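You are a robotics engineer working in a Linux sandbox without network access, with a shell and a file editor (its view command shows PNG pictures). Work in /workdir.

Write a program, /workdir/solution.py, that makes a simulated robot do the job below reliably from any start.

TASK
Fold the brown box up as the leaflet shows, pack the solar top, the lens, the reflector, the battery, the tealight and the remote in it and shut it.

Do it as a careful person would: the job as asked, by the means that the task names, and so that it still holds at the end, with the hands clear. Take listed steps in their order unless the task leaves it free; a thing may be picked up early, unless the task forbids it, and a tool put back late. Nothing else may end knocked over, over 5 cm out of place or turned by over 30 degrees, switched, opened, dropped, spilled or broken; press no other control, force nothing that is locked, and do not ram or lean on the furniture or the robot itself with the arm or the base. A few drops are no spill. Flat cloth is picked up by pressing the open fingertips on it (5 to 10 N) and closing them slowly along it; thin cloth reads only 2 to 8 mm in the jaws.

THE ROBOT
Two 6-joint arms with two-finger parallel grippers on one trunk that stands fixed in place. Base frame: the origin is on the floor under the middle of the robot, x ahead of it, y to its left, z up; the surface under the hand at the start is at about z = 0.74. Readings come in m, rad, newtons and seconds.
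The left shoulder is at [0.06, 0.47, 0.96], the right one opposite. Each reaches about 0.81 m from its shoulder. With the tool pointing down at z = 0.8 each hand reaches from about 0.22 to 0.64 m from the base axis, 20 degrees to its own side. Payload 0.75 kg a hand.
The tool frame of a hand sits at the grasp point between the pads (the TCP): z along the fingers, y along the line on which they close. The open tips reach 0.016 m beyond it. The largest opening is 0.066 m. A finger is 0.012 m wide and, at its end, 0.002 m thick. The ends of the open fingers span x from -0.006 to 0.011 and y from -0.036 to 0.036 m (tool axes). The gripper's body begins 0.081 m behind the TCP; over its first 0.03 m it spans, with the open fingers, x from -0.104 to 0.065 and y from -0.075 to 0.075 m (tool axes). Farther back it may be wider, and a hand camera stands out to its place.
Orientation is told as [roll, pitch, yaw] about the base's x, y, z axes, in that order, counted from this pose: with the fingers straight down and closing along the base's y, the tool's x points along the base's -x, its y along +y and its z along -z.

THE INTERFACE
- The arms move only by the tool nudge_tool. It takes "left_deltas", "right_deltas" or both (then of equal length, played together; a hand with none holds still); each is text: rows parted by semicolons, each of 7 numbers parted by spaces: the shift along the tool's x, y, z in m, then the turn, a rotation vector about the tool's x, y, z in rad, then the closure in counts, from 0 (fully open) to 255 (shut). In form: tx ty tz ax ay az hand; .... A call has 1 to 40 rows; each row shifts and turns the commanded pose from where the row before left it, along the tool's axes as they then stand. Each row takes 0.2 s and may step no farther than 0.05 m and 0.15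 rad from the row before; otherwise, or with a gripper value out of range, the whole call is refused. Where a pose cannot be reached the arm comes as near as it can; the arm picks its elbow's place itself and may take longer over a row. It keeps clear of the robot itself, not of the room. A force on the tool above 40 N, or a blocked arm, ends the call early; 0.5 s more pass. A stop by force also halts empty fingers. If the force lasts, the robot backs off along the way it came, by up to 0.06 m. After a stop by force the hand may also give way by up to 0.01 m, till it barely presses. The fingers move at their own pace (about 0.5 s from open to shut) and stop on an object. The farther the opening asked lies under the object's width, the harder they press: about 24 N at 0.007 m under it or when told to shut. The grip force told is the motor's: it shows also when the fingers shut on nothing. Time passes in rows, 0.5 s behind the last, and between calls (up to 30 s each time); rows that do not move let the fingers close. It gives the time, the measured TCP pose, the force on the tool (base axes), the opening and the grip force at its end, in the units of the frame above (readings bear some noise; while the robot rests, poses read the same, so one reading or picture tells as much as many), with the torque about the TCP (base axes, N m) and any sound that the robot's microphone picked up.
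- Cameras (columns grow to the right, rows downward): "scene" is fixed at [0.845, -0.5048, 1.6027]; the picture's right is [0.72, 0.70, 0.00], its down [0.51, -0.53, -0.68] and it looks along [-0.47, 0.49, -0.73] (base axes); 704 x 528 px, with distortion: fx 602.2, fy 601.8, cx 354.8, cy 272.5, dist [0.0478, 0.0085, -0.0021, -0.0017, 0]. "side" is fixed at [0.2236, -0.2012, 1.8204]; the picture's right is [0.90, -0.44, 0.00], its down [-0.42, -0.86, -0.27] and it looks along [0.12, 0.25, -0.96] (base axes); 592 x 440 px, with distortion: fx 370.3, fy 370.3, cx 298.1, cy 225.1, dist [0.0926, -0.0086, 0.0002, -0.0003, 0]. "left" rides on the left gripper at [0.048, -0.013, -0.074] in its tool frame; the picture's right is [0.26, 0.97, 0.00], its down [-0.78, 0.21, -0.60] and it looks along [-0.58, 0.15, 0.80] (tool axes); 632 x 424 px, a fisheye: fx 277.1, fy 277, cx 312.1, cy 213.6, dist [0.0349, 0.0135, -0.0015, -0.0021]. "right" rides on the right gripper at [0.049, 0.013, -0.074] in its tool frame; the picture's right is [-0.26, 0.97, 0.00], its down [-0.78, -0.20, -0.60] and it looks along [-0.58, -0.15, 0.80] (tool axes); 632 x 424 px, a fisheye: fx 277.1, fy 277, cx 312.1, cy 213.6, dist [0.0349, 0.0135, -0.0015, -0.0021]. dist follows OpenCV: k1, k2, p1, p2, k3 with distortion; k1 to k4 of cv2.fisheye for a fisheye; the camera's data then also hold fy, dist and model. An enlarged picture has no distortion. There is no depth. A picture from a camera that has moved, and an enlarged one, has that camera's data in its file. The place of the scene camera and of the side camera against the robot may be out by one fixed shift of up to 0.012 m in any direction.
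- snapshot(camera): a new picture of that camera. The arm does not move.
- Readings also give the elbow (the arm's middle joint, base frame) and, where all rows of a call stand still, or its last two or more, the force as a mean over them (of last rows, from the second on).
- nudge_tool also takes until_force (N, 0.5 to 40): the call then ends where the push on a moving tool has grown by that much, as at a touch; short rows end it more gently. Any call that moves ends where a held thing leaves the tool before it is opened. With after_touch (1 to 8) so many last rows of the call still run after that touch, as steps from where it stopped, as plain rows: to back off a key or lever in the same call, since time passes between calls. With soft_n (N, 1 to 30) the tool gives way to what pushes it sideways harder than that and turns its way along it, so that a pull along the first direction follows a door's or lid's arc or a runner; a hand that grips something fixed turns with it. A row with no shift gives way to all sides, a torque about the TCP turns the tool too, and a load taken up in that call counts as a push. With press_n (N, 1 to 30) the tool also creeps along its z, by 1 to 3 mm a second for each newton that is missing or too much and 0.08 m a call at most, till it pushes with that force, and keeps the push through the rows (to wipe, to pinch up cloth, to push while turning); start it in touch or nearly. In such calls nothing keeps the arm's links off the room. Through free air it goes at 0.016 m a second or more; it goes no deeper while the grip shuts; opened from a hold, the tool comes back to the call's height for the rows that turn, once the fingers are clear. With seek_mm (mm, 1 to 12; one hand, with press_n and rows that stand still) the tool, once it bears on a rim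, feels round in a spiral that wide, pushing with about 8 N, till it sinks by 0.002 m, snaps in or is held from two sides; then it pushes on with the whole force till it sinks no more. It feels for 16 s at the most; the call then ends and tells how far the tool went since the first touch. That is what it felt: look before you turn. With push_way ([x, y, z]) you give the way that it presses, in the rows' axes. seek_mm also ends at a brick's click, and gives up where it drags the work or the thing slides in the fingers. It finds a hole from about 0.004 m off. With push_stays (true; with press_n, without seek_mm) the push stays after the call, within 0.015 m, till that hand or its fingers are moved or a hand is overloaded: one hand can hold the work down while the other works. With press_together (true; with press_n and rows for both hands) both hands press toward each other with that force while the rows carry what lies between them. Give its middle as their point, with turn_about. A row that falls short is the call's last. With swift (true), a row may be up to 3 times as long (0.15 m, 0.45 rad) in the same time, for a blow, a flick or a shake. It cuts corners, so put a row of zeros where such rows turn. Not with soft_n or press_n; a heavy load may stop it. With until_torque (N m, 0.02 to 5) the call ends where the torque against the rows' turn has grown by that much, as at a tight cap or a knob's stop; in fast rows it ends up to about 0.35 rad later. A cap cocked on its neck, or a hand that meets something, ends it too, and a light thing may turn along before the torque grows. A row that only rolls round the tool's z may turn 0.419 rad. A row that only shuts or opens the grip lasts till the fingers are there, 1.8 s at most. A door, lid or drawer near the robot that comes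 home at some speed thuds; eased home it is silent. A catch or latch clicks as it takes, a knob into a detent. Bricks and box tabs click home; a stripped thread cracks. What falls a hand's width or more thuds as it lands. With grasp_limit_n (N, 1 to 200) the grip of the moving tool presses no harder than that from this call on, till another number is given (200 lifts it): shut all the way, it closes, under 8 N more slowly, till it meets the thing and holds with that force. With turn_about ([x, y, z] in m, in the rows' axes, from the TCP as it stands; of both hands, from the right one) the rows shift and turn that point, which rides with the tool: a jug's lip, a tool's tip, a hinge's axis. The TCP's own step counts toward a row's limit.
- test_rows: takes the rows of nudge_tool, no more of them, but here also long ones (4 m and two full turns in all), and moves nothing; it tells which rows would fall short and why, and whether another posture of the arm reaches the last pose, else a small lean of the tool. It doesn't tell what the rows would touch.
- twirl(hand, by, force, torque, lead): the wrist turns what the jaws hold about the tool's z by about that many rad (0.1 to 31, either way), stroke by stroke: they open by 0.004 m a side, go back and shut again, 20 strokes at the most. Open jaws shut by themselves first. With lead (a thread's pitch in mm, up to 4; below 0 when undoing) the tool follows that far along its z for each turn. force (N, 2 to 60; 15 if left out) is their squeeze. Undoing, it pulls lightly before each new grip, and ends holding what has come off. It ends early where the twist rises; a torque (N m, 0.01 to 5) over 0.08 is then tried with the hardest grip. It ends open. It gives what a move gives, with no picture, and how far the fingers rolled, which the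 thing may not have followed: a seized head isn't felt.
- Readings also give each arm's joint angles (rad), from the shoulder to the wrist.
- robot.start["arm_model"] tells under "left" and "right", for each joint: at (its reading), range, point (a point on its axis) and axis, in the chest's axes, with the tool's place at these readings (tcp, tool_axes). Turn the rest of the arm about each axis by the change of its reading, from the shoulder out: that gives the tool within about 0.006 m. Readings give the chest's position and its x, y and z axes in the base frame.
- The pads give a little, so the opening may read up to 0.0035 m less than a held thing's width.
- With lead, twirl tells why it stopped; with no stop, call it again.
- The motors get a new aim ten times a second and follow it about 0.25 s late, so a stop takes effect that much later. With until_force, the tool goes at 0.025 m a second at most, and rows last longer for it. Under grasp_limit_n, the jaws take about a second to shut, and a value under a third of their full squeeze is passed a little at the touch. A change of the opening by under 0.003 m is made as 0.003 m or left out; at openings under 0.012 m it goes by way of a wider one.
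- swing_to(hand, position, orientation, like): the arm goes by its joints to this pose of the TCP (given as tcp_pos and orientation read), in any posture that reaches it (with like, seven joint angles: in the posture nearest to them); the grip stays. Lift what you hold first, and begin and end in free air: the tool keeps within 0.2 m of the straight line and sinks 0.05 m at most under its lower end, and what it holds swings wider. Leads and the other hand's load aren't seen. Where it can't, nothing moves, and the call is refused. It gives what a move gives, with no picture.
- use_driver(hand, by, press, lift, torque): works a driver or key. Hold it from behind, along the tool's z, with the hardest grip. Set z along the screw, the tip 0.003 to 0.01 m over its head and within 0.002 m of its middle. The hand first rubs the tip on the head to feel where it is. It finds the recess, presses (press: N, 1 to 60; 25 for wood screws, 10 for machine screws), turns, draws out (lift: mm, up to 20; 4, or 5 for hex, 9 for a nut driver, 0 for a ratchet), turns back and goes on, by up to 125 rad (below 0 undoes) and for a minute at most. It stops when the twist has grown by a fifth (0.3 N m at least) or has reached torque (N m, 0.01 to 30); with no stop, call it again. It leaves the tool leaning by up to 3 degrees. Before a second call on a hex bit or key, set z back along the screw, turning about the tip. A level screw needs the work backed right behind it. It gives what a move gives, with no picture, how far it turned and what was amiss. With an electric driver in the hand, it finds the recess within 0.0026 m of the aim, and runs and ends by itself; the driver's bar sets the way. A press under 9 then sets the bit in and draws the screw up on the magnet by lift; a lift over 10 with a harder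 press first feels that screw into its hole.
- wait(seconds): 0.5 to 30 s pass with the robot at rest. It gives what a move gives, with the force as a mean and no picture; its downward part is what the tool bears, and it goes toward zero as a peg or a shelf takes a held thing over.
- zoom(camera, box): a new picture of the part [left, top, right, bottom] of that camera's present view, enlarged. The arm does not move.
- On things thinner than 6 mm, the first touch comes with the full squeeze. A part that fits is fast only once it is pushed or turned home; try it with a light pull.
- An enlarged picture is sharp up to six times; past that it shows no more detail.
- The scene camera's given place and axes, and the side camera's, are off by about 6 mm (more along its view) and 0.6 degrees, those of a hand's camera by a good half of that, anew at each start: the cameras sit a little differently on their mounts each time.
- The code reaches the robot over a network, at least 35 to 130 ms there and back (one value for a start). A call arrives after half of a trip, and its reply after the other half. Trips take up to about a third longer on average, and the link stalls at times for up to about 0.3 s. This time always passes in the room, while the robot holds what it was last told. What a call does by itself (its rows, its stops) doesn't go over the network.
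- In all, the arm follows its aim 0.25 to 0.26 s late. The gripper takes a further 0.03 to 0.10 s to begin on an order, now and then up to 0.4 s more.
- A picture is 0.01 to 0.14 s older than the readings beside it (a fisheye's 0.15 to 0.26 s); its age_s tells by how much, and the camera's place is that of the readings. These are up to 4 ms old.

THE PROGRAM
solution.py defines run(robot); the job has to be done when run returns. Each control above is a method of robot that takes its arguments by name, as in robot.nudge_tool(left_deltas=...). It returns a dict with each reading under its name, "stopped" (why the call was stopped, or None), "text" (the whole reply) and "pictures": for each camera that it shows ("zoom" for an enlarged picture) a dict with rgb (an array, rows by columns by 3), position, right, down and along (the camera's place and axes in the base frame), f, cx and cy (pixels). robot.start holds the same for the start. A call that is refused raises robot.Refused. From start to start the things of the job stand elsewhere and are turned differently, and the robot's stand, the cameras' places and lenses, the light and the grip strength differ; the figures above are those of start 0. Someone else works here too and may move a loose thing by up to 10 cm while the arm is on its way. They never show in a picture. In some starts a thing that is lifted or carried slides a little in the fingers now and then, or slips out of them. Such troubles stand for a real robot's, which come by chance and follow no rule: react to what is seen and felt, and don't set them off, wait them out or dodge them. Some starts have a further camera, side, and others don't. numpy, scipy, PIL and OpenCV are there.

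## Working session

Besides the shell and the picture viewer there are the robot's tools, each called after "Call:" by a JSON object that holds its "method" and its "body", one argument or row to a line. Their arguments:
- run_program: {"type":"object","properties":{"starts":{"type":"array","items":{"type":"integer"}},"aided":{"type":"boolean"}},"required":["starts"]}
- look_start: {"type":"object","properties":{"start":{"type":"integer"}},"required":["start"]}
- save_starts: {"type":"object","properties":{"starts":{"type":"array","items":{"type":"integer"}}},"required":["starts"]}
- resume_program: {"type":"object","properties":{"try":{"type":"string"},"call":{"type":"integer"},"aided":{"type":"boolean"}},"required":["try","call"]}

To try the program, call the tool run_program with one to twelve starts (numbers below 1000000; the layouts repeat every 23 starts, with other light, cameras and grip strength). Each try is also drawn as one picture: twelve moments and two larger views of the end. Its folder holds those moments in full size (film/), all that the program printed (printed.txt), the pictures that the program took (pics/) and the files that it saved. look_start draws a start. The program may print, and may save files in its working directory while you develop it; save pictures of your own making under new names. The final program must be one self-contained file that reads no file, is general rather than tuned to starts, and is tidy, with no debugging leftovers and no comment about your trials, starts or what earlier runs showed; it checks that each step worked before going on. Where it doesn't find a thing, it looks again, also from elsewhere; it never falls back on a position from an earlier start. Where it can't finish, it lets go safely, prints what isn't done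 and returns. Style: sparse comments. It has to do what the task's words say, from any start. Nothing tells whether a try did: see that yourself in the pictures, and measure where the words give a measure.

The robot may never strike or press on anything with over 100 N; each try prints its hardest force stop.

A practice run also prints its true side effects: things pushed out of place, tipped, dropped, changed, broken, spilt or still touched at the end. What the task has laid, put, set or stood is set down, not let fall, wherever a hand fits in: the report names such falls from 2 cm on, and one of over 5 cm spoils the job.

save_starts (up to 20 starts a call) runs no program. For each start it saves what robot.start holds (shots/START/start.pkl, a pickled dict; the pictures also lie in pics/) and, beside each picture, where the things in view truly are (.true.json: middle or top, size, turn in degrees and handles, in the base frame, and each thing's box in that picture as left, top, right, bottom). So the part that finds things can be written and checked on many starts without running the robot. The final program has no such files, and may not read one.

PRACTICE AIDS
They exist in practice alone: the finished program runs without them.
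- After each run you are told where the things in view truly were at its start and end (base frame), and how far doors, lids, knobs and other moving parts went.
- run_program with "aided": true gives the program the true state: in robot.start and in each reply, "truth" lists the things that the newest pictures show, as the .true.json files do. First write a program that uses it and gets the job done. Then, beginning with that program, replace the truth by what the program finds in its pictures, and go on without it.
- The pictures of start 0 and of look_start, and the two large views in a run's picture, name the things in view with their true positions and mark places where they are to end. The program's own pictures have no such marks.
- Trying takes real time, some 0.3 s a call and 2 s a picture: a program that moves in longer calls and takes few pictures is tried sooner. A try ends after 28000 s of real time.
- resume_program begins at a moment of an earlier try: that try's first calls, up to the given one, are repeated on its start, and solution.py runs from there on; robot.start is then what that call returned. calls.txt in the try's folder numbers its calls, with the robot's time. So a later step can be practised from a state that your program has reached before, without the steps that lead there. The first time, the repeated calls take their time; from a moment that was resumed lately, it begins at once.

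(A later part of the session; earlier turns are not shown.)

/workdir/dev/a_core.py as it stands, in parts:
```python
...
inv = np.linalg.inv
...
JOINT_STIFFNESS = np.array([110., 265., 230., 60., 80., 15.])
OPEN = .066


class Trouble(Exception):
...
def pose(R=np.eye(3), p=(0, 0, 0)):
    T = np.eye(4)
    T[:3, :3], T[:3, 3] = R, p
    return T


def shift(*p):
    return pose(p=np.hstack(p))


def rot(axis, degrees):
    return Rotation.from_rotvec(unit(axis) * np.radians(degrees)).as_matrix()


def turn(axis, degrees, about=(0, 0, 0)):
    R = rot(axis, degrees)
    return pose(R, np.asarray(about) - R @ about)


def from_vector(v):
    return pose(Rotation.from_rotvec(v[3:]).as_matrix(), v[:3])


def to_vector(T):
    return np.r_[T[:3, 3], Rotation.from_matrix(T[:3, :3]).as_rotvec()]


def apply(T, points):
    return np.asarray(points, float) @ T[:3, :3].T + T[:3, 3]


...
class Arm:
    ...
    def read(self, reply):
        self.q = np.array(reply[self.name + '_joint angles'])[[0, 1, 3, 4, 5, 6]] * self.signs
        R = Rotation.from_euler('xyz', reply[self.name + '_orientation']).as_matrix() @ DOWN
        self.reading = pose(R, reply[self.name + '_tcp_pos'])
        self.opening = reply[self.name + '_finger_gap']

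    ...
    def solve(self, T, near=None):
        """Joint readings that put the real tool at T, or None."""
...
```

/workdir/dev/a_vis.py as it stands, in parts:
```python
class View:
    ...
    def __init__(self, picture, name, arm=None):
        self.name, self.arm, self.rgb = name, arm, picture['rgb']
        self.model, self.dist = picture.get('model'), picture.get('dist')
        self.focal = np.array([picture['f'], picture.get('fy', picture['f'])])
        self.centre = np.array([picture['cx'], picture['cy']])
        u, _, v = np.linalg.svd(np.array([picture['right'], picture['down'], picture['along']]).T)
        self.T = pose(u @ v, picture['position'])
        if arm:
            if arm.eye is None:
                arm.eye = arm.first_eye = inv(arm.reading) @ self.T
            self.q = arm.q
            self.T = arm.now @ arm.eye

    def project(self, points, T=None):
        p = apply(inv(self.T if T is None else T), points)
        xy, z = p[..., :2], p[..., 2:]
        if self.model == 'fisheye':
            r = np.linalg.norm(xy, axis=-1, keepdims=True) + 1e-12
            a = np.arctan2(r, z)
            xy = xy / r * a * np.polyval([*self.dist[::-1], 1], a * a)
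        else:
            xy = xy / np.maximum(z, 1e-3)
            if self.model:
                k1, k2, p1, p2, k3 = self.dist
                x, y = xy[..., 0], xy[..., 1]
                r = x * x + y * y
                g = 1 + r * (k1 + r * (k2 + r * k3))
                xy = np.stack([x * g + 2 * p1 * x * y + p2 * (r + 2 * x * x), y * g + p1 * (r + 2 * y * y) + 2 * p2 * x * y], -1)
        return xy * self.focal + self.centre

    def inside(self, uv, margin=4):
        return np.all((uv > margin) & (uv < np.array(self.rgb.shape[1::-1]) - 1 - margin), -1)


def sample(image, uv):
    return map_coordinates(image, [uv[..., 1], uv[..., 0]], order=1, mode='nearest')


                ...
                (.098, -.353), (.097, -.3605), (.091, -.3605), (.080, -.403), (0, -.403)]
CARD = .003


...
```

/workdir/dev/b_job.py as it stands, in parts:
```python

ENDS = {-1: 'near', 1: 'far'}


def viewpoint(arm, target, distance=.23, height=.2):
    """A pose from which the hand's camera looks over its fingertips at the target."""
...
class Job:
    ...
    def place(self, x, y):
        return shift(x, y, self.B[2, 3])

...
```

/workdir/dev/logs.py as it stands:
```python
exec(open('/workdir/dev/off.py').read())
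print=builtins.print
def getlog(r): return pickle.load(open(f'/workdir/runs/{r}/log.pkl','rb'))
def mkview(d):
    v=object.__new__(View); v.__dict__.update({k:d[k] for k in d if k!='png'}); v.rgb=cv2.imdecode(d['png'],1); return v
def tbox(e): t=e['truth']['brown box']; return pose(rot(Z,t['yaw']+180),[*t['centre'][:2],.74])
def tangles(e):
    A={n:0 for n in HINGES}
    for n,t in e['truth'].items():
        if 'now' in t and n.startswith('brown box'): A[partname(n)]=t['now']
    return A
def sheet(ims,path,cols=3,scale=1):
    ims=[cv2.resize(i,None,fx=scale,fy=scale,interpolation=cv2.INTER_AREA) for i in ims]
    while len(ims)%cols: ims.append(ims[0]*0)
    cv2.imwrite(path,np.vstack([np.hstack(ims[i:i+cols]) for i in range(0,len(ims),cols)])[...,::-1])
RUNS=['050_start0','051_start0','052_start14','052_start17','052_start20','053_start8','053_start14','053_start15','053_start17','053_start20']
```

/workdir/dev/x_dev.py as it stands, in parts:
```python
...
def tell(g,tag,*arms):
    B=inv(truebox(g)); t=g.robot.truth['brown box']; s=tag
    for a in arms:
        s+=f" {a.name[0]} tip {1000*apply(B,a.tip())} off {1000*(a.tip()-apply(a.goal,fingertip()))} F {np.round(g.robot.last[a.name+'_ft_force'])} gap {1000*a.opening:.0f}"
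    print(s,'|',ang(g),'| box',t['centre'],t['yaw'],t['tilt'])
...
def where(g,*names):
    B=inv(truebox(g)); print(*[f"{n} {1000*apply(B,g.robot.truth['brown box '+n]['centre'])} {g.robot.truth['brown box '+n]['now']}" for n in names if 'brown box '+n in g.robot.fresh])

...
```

View /tmp/a.png

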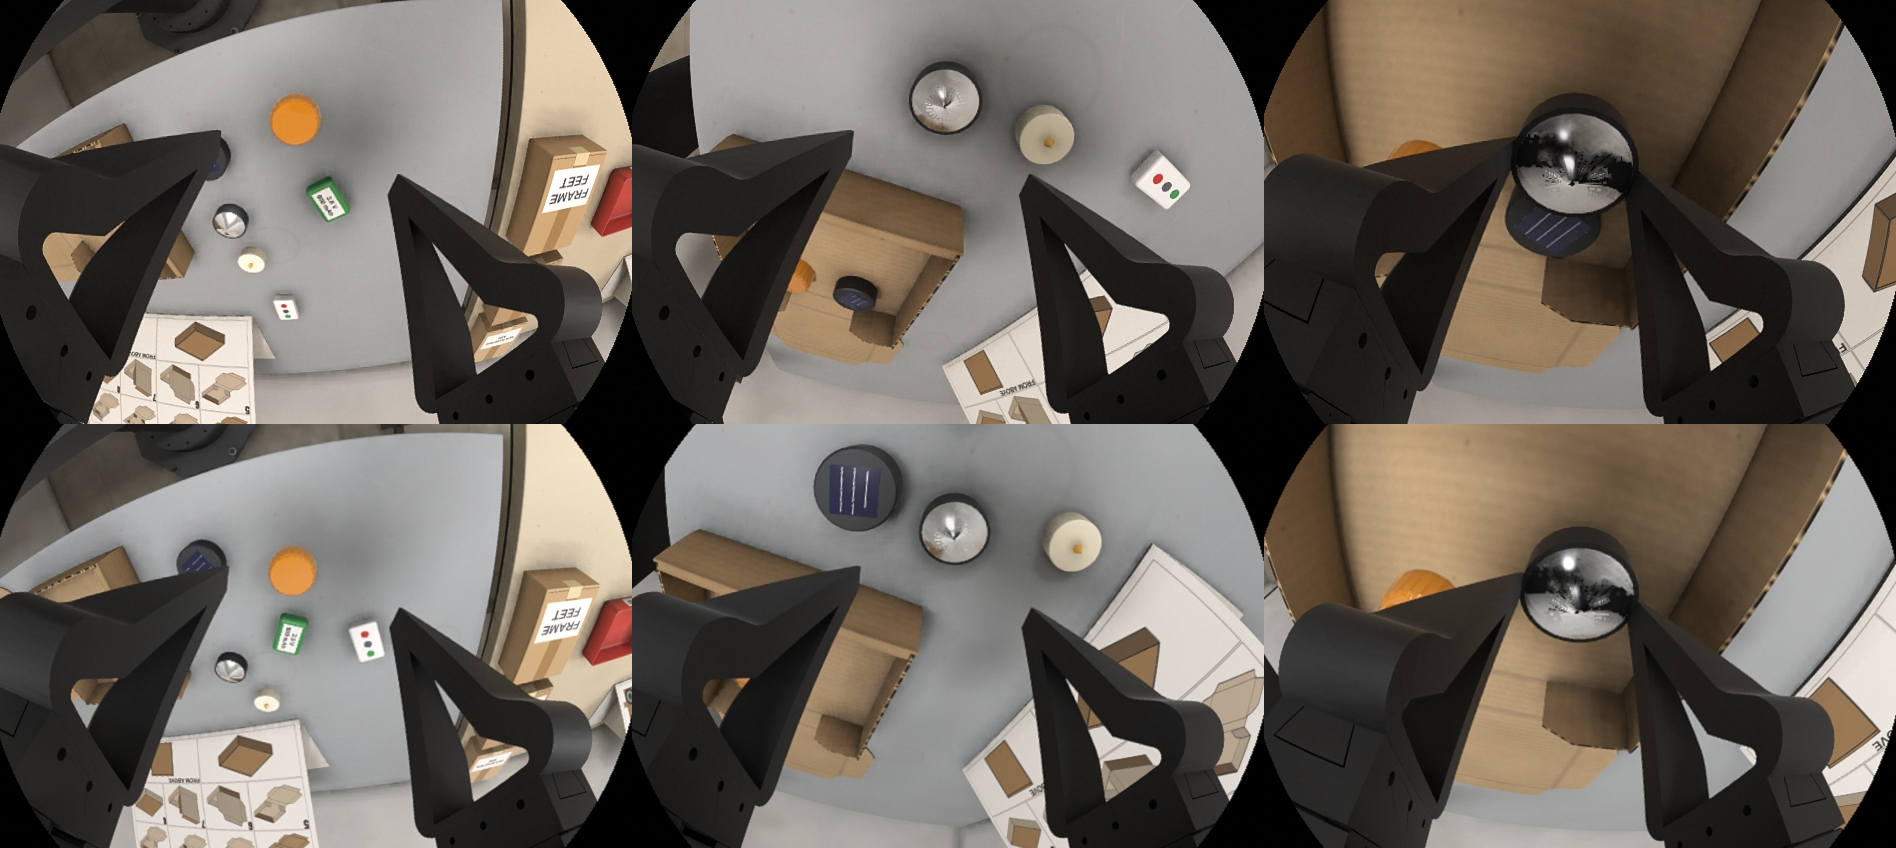

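```bash
cd /workdir && cp dev/a_vis.py bak/a_vis_2.py && cat > dev/a_wtrack.py <<'E'


ENDS = {-1: 'near', 1: 'far'}


class Panel:
    """A flat part of the box. Its corners and its crease (a point on it and the way out from it) are told on the flat blank."""

    def __init__(self, parent, crease, out, corners):
        self.parent, self.pivot, self.axis = parent, np.array([*crease, CARD / 2]), np.cross(out, Z)
        a = np.array([[x, y, CARD / 2] for x, y in corners])
        b = np.roll(a, -1, 0)
        lengths = np.linalg.norm(b - a, axis=1)
        self.outward = np.cross(b - a, Z) / lengths[:, None] * np.sign(np.cross(a, b)[:, 2].sum())
        self.bounds = (self.outward * a).sum(1)
        marks = [(i, (k + .5) / n) for i, n in enumerate((lengths / .007).astype(int)) for k in range(n)]
        self.rim = np.array([a[i] + t * (b[i] - a[i]) for i, t in marks])
        self.rim_outward = self.outward[[i for i, _ in marks]]


def box_panels():
    def strip(x0, y0, x1, y1):
        return [(x0, y0), (x1, y1), (-x1, y1), (-x0, y0)]

    panels = {'base': Panel(None, (0, 0), X, strip(.1015, -.1065, .1015, .1065)),
              'front wall': Panel('base', (0, .1065), Y, strip(.101, .1065, .101, .1575)),
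              'wall top': Panel('front wall', (0, .1575), Y, strip(.098, .1575, .098, .1645)),
              'inner wall': Panel('wall top', (0, .1645), Y, strip(.098, .1645, .0945, .2135)),
              'back wall': Panel('base', (0, -.1065), -Y, strip(.101, -.1065, .101, -.158)),
              'lid': Panel('back wall', (0, -.158), -Y, strip(.097, -.158, .097, -.3605)),
              'flap': Panel('lid', (0, -.3605), -Y, strip(.091, -.3605, .08, -.403))}
    side = [(.1015, -.103), (.1515, -.103), (.1515, .103), (.1015, .103)]
    ear = [(.1045, .103), (.15, .103), (.15, .141), (.14, .161), (.1045, .161)]
    wing = [(.098, -.164), (.113, -.1715), (.122, -.182), (.139, -.21), (.139, -.337), (.098, -.353)]
    for sx, end in ENDS.items():
        panels[f'{end} side'] = Panel('base', (sx * .1015, 0), sx * X, np.multiply(side, [sx, 1]))
        panels[f'{end} wing'] = Panel('lid', (sx * .098, 0), sx * X, np.multiply(wing, [sx, 1]))
        for sy, wall in (1, 'front'), (-1, 'back'):
            panels[f'{end} {wall} ear'] = Panel(f'{end} side', (0, sy * .103), sy * Y, np.multiply(ear, [sx, sy]))
    return panels


PANELS = box_panels()


def lineage(name):
    return [name, *lineage(PANELS[name].parent)] if name else []


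def panel_poses(B, angles):
    poses = {None: B}
    for name, panel in PANELS.items():
        poses[name] = poses[panel.parent] @ turn(panel.axis, angles.get(name, 0), panel.pivot)
    return [poses[name] for name in PANELS]


def first_hit(poses, eye, points, owners):
    """For rays from the eye to points: the share of the way at which each meets a panel other than its owner, and which."""
    shares = np.full((len(poses), len(points)), np.inf)
    for i, (T, panel) in enumerate(zip(poses, PANELS.values())):
        start, ways = (eye - T[:3, 3]) @ T[:3, :3], (points - eye) @ T[:3, :3]
        share = (CARD / 2 - start[2]) / ways[:, 2]
        hit = np.all((start + share[:, None] * ways) @ panel.outward.T < panel.bounds + .0005, 1) & (owners != i)
        shares[i, hit] = share[hit]
    return shares.min(0), shares.argmin(0)


def contour(view, poses, hidden=()):
    """The box's edges in view: points, the way out across each, its panel, and whether the table lies behind it."""
    eye, parts = view.T[:3, 3], []
    for i, (T, (name, panel)) in enumerate(zip(poses, PANELS.items())):
        if not set(hidden) & set(lineage(name)):
            rim, outward, up = apply(T, panel.rim), panel.rim_outward @ T[:3, :3].T, T[:3, 2]
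            up = up * np.sign((eye - T[:3, 3]) @ up)
            across = np.cross(np.cross(up, outward), rim - eye)
            across *= np.sign((across * outward).sum(1))[:, None] / np.linalg.norm(across, axis=1)[:, None]
            cut = (across @ up < 0)[:, None] * (CUT_FLAT if up[2] > .7 else CUT_UP)
            parts.append((rim + CARD * (.5 - cut) * up, across, np.full(len(rim), i)))
    points, across, owners = map(np.concatenate, zip(*parts))
    seen = first_hit(poses, eye, points, owners)[0] > .985
    share, behind = first_hit(poses, eye, points + .004 * across, owners)
    normals = np.array([T[:3, 2] for T in poses])
    free = np.isinf(share)
    distinct = (share > 1.03) & (abs((normals[owners] * normals[behind]).sum(1)) < .85)
    keep = seen & (free | distinct) & view.inside(view.project(points), 8)
    return points[keep], across[keep], owners[keep], free[keep]


CUT_FLAT, CUT_UP = .3, .7


def find_edges(view, points, across, free, span):
    """How far out from each point the nearest fitting edge lies, its strength up to 1, and whether a finger hides the place."""
    s = np.arange(-span - .002, span + .00201, .0005)
    uv = view.project(points)
    line = uv[:, None] + s[None, :, None] * (view.project(points + .001 * across) - uv)[:, None] / .001
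    brown, light, card = sample(view.brown, line), sample(view.light, line), sample(view.card, line)
    inner, outer = np.s_[:, 2:-6], np.s_[:, 6:-2]
    drop = (brown[inner] - brown[outer]) / .2 * np.clip(-2 * card[:, 8:], 0, 1)
    step = abs(light[inner] - light[outer]) / (light[inner] + light[outer]) / .15 * np.clip(2 * card[:, 8:], 0, 1)
    strength = np.where(free[:, None], drop, step) * np.clip(2 * card[:, :-8], 0, 1)
    s = s[4:-4]
    weights = strength ** 2 * (abs(s - s[(strength * (1 - .5 * (s / span) ** 2)).argmax(1)][:, None]) < .0016) * (strength > 0) + 1e-9
    blind = (sample(view.dark, line).max(1) > .5)
    return weights @ s / weights.sum(1), np.minimum(strength.max(1), 1), blind


def agreement(views, B, angles):
    """How well the pictures show the edges that the box would have."""
    poses, total = panel_poses(B, angles), 0
    for view in views:
        points, across, _, free = contour(view, poses)
        _, strength, blind = find_edges(view, points, across, free, .002)
        astray = sample(view.card, view.project(points - .004 * across)) < -.5
        total += ((strength - .35 - astray) * ~blind).sum()
    return total


def search_box(views, B, angles, hidden, reach, turns, step=.015):
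    """The place near B at which card lies inside the box's outline and table outside it."""
    shifts = np.arange(-reach, reach + 1e-6, step)
    shifts = np.stack(np.meshgrid(shifts, shifts, [0]), -1).reshape(-1, 1, 3)
    scores = np.zeros((len(turns), len(shifts)))
    for view in views:
        points, across, _, free = contour(view, panel_poses(B, angles), hidden)
        points, across = points[free][::2], across[free][::2]
        card = cv2.GaussianBlur(view.card, (0, 0), 2)
        for i, degrees in enumerate(turns):
            for side in -1, 1:
                uv = view.project(apply(turn(Z, degrees, B[:3, 3]), points + side * .8 * step * across) + shifts)
                scores[i] -= side * (sample(card, uv) * view.inside(uv)).sum(1)
    i, k = np.unravel_index(scores.argmax(), scores.shape)
    return shift(shifts[k, 0]) @ turn(Z, turns[i], B[:3, 3]) @ B


def fit_box(views, B, angles, hidden=(), spans=(.016, .012, .008, .005, .003, .003)):
    """Refines the box's place, its creases' angles and the cameras' poses. Also gives the share of its outline that was found."""
    names, angles = list(PANELS), dict(angles)
    moved_by = np.array([[crease in lineage(name) for crease in names[1:]] for name in names])
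    spread = np.r_[.05, .05, .3, [.05] * (len(names) - 1), np.tile([.0012] * 3 + [.004] * 3, len(views))]
    total, first = np.zeros(len(spread)), [view.T for view in views]
    for span in spans:
        poses, rows, misses, weights, found = panel_poses(B, angles), [], [], [], []
        for k, view in enumerate(views):
            points, across, owners, free = contour(view, poses, hidden)
            miss, strength, blind = find_edges(view, points, across, free, span)

            def turning(axis, about):
                return (np.cross(axis, points - about) * across).sum(1)

            creases = [turning(T[:3, :3] @ panel.axis, apply(T, panel.pivot)) for T, panel in zip(poses, PANELS.values())][1:]
            cameras = np.zeros((len(points), 6 * len(views)))
            cameras[:, 6 * k:6 * k + 6] = -np.c_[across, np.cross(points - view.T[:3, 3], across)]
            rows.append(np.c_[across[:, :2], turning(Z, B[:3, 3]), np.transpose(creases) * moved_by[owners], cameras])
            misses.append(miss)
            weights.append(np.where(strength > .3, strength, 0) * np.where(free, 1, .4))
            found.append(((strength > .3) & (abs(miss) < .002))[free & ~blind])
        J, miss, weight, step = np.vstack(rows), np.concatenate(misses), np.concatenate(weights), 0 * total
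        noise = max(span / 4, .001)
        for _ in range(4):
            weighted = J.T * weight / (noise ** 2 + (miss - J @ step) ** 2)
            step = np.linalg.solve(weighted @ J + np.diag(spread ** -2), weighted @ miss - total / spread ** 2)
        total += step
        B = shift(*step[:2], 0) @ turn(Z, np.degrees(step[2]), B[:3, 3]) @ B
        angles = {name: angles[name] + np.degrees(change) for name, change in zip(names[1:], step[3:])}
        for view, T, error in zip(views, first, total[len(names) + 2:].reshape(-1, 6)):
            view.T = shift(T[:3, 3]) @ from_vector(error) @ pose(T[:3, :3])
    found = np.concatenate(found)
    return B, angles, found.sum() / max(len(found), 60)
E
python3 - <<'E'
p='/workdir/dev/a_vis.py'; s=open(p).read()
s=s.replace('''            self.T = arm.now @ arm.eye

''','''            self.T = arm.now @ arm.eye
        self.read_colours()

    def read_colours(self):
        """Maps of colour and light against the table's, and of card (1), table (-1) and what is too dark to tell."""
        rgb = cv2.GaussianBlur(self.rgb.astype(np.float32), (0, 0), .7) + 4
        uv = self.project(np.stack(np.meshgrid(np.arange(.25, .6, .01), np.arange(-.55, .5, .01), TABLE), -1).reshape(-1, 3))
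        seen = rgb[tuple(uv[self.inside(uv)].astype(int).T[::-1])]
        seen = np.vstack([seen, rgb[::40, ::40].reshape(-1, 3)])
        seen = seen[seen.mean(1) > .6 * np.percentile(seen.mean(1), 85)]
        hue = np.log(seen[:, 0] / seen[:, 2])
        self.colour = rgb / np.median(seen[hue < np.percentile(hue, 10) + .08], 0)
        self.light, self.brown = self.colour.mean(2), self.colour[..., 0] - self.colour[..., 2]
        card = np.clip((np.log(self.colour[..., 0] / self.colour[..., 2]) - .25) / .12, -1, 1)
        self.dark = ((self.light < .5) & (self.brown < .08)).astype(np.float32)
        self.card = card * (1 - self.dark)

''')
open(p,'w').write(s)
p='/workdir/dev/a_core.py'; s=open(p).read()
s=s.replace("OPEN = .066\n","OPEN = .066\nTABLE, CARD = .74, .003\n"); open(p,'w').write(s)
p='/workdir/dev/a_vis.py'; s=open(p).read(); s=s.replace("CARD = .003\n",""); open(p,'w').write(s)
p='/workdir/dev/b_job.py'; s=open(p).read(); s=s.replace("ENDS = {-1: 'near', 1: 'far'}\n\n\n",""); open(p,'w').write(s)
p='/workdir/dev/logs.py'; s=open(p).read(); s=s.replace("v.rgb=cv2.imdecode(d['png'],1); return v","v.rgb=cv2.imdecode(d['png'],1); v.read_colours(); return v")
s+='''
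def overlay(v,B,A):
    im=v.rgb.copy(); p,m,o,f=contour(v,panel_poses(B,A)); miss,st,bl=find_edges(v,p,m,f,.003)
    for uv,ff,s_,b in zip(v.project(p),f,st,bl): cv2.circle(im,tuple(np.round(uv*8).astype(int)),9,(90,90,255) if b else ((0,255,0) if ff else (0,255,255)) if s_>.3 else (255,0,0),-1,cv2.LINE_AA,3)
    return im
'''
open(p,'w').write(s)
E
cat > /tmp/t.py <<'E'
exec(open('/workdir/dev/logs.py').read())
import time
ims=[]
for r in '053_start15','051_start0':
  for i,e in enumerate([e for e in getlog(r) if e['what']=='survey']):
    V=[mkview(d) for d in e['views']]; B0=tbox(e); A0=tangles(e); t=time.time()
    B=search_box(V,B0@pose(rot(Z,7),[.04,-.05,0]),A0,(),.12,range(-24,25,3)); t1=time.time()
    B,A,q=fit_box(V,B,A0); v=to_vector(inv(B0)@B)
    print(e['tag'][:22],f'{t1-t:.1f} {time.time()-t1:.1f} q {q:.2f}',np.round(1000*v[:2],1),round(np.degrees(v[5]),1),*[f'{n} {A0[n]:.0f}>{A[n]:.0f}' for n in A if abs(A[n]-A0[n])>3.5])
    if (r,i) in (('053_start15',4),('053_start15',9),('051_start0',4)): ims+=[overlay(v,B,A) for v in V]
sheet(ims,'/tmp/a.png',2)
E
python3 /tmp/t.py
```

```text
 0.6 0.1 q 0.95 [0. 1.] -0.1
placing the blank 0.6 0.1 q 0.91 [ 1.3 -0.1] 0.0
placing the blank 0.6 0.1 q 0.93 [ 0.9 -0.3] 0.0
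creasing the near side 0.6 0.1 q 0.91 [ 0.8 -1.3] -0.1
creasing the far side 0.5 0.1 q 0.94 [ 1.2 -1.1] -0.2
folding the far side u 0.6 0.1 q 0.88 [ 0.8 -0.2] 0.7
folding the near side  0.6 0.1 q 0.87 [ 0.8 -1. ] 0.2
folding the front ears 0.6 0.1 q 0.88 [ 1.1 -0.6] 0.3
folding the back ears  0.5 0.1 q 0.93 [ 0.4 -1. ] 0.4
creasing the front wal 0.6 0.1 q 0.93 [ 0.4 -1.4] 0.1
folding the front wall 0.6 0.1 q 0.94 [ 1.6 -0.7] -0.0 far front ear 90>86
seating the tabs 0.6 0.1 q 0.89 [ 1.1 -0. ] 0.2 near front ear 90>86 far front ear 90>86
moving the box 0.6 0.1 q 0.92 [ 0.3 -1.5] 0.8
remote 0.6 0.1 q 0.87 [ 0.3 -0.7] 0.8 far front ear 90>86
moving the box 0.6 0.1 q 0.89 [-0.6 -0.5] 0.6 near front ear 90>86
creasing the far wing 0.7 0.1 q 0.92 [-0.3 -0.6] 0.2 wall top 88>84
folding the far wing i 0.7 0.1 q 0.91 [-0.4 -1.1] 0.3 wall top 88>83 near front ear 90>86
folding the far wing i 0.6 0.1 q 0.92 [-0.8 -1.2] 0.4 wall top 88>83
folding the far wing i 0.6 0.1 q 0.93 [-0.5 -1. ] 0.1 wall top 88>83
creasing the far wing 0.7 0.1 q 0.93 [-1.6 -0.5] 0.3 wall top 88>84
folding the far wing i 0.6 0.1 q 0.90 [-0.8 -0.4] 0.2 wall top 88>84
creasing the near wing 0.6 0.1 q 0.93 [-1.7 -0.1] -0.1
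folding the near wing  0.7 0.1 q 0.91 [-1.4 -0.3] 0.1 wall top 87>83 near wing 101>105
folding the flap in 0.7 0.1 q 0.93 [-1.2 -0.8] 0.7 wall top 87>83
shutting the lid 0.6 0.1 q 0.85 [-2.5 -0.5] 0.4 front wall 90>99 near front ear 90>86
```

View /tmp/a.png

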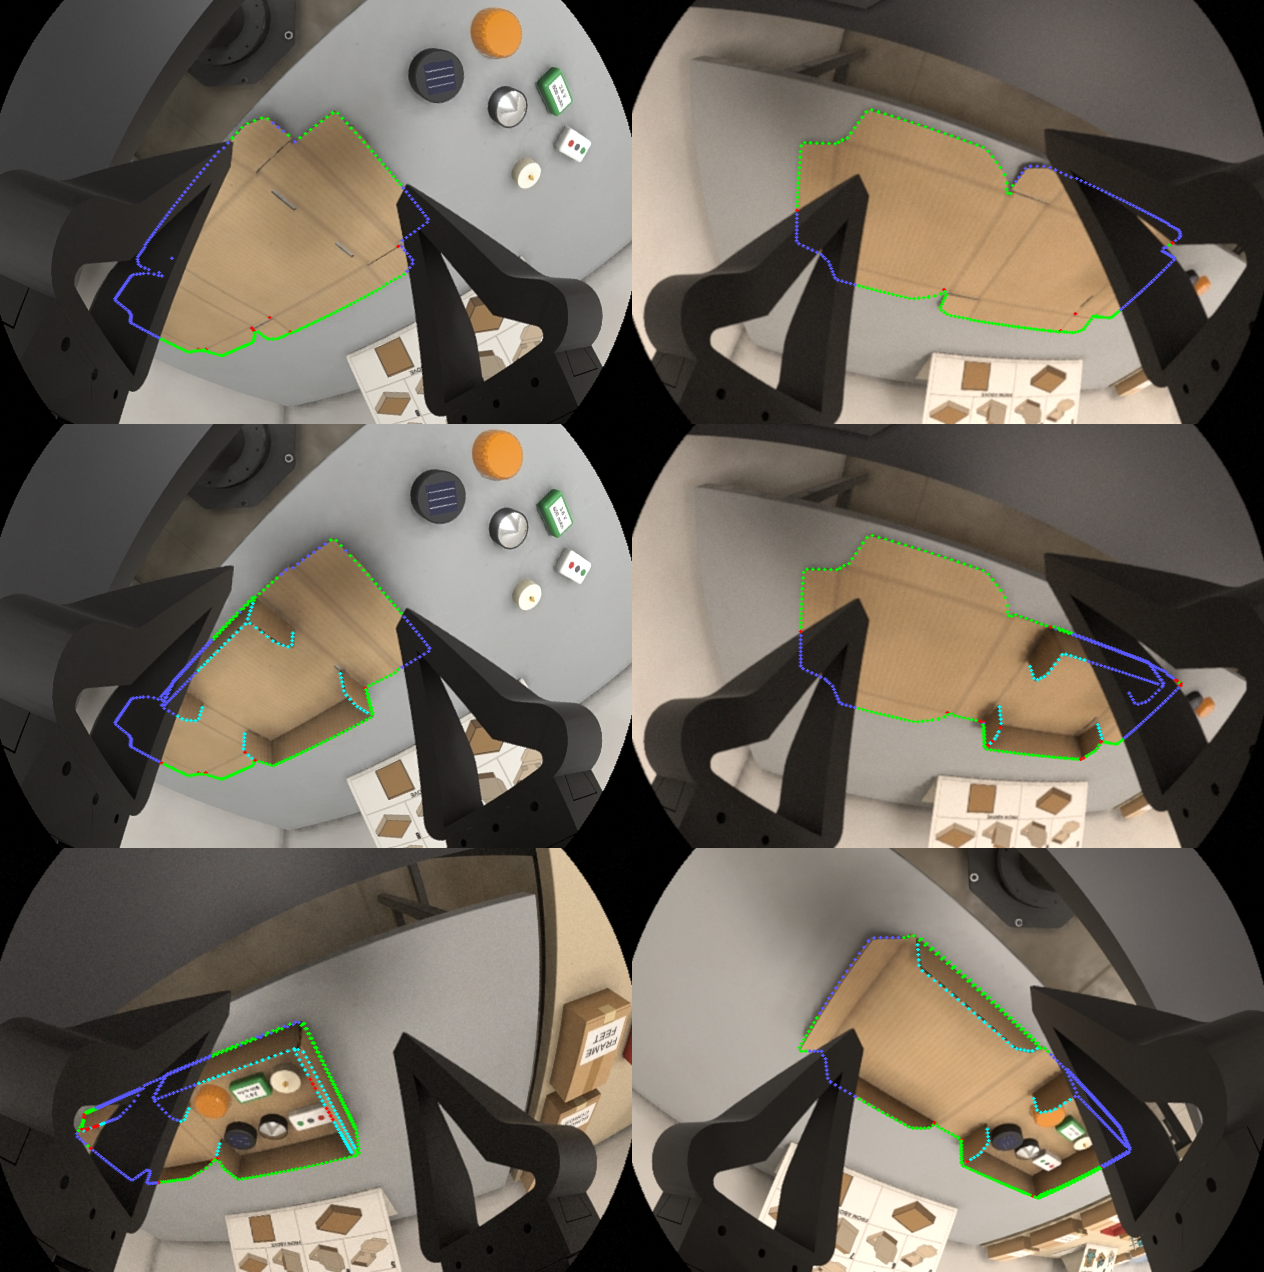

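```bash
cd /workdir; ls dev; wc -l dev/*.py
```

```text
a_core.py
a_fold.py
a_pack.py
a_vis.py
a_wtrack.py
an7.py
an8.py
an_cal.py
an_cal2.py
an_cal3.py
an_id.py
an_id2.py
an_id3.py
an_k.py
armlog.pkl
b_job.py
dry.py
dry2.py
e1.py
e2.py
e3.py
e4.py
e5.py
e6.py
e7.py
e_cal.py
e_cal2.py
e_fing.py
e_id.py
fit0.py
geo0.py
lib0.py
lib1.py
logs.py
mk.sh
off.py
t1.py
vis.py
x1.py
x10.py
x11.py
x12.py
x13.py
x14.py
x15.py
x16.py
x17.py
x18.py
x19.py
x2.py
x20.py
x21.py
x22.py
x23.py
x24.py
x3.py
x30.py
x31.py
x32.py
x33.py
x4.py
x5.py
x6.py
x7.py
x8.py
x9.py
x_dev.py
   261 dev/a_core.py
   488 dev/a_fold.py
    41 dev/a_pack.py
   127 dev/a_vis.py
   169 dev/a_wtrack.py
    27 dev/an7.py
    15 dev/an8.py
    17 dev/an_cal.py
    41 dev/an_cal2.py
    49 dev/an_cal3.py
    25 dev/an_id.py
     8 dev/an_id2.py
    20 dev/an_id3.py
    19 dev/an_k.py
    85 dev/b_job.py
    86 dev/dry.py
    10 dev/dry2.py
    11 dev/e1.py
    20 dev/e2.py
    16 dev/e3.py
    15 dev/e4.py
    22 dev/e5.py
    22 dev/e6.py
    23 dev/e7.py
    20 dev/e_cal.py
    19 dev/e_cal2.py
    22 dev/e_fing.py
    25 dev/e_id.py
    69 dev/fit0.py
    19 dev/geo0.py
    67 dev/lib0.py
    86 dev/lib1.py
    21 dev/logs.py
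     8 dev/off.py
    10 dev/t1.py
    29 dev/vis.py
    11 dev/x1.py
    71 dev/x10.py
    28 dev/x11.py
     7 dev/x12.py
    19 dev/x13.py
     4 dev/x14.py
    19 dev/x15.py
    20 dev/x16.py
    11 dev/x17.py
    14 dev/x18.py
    14 dev/x19.py
    25 dev/x2.py
    14 dev/x20.py
     5 dev/x21.py
    10 dev/x22.py
    10 dev/x23.py
    14 dev/x24.py
    27 dev/x3.py
    10 dev/x30.py
     5 dev/x31.py
     5 dev/x32.py
    24 dev/x33.py
    24 dev/x4.py
    17 dev/x5.py
    26 dev/x6.py
    18 dev/x7.py
    50 dev/x8.py
    31 dev/x9.py
   149 dev/x_dev.py
  2694 total
```

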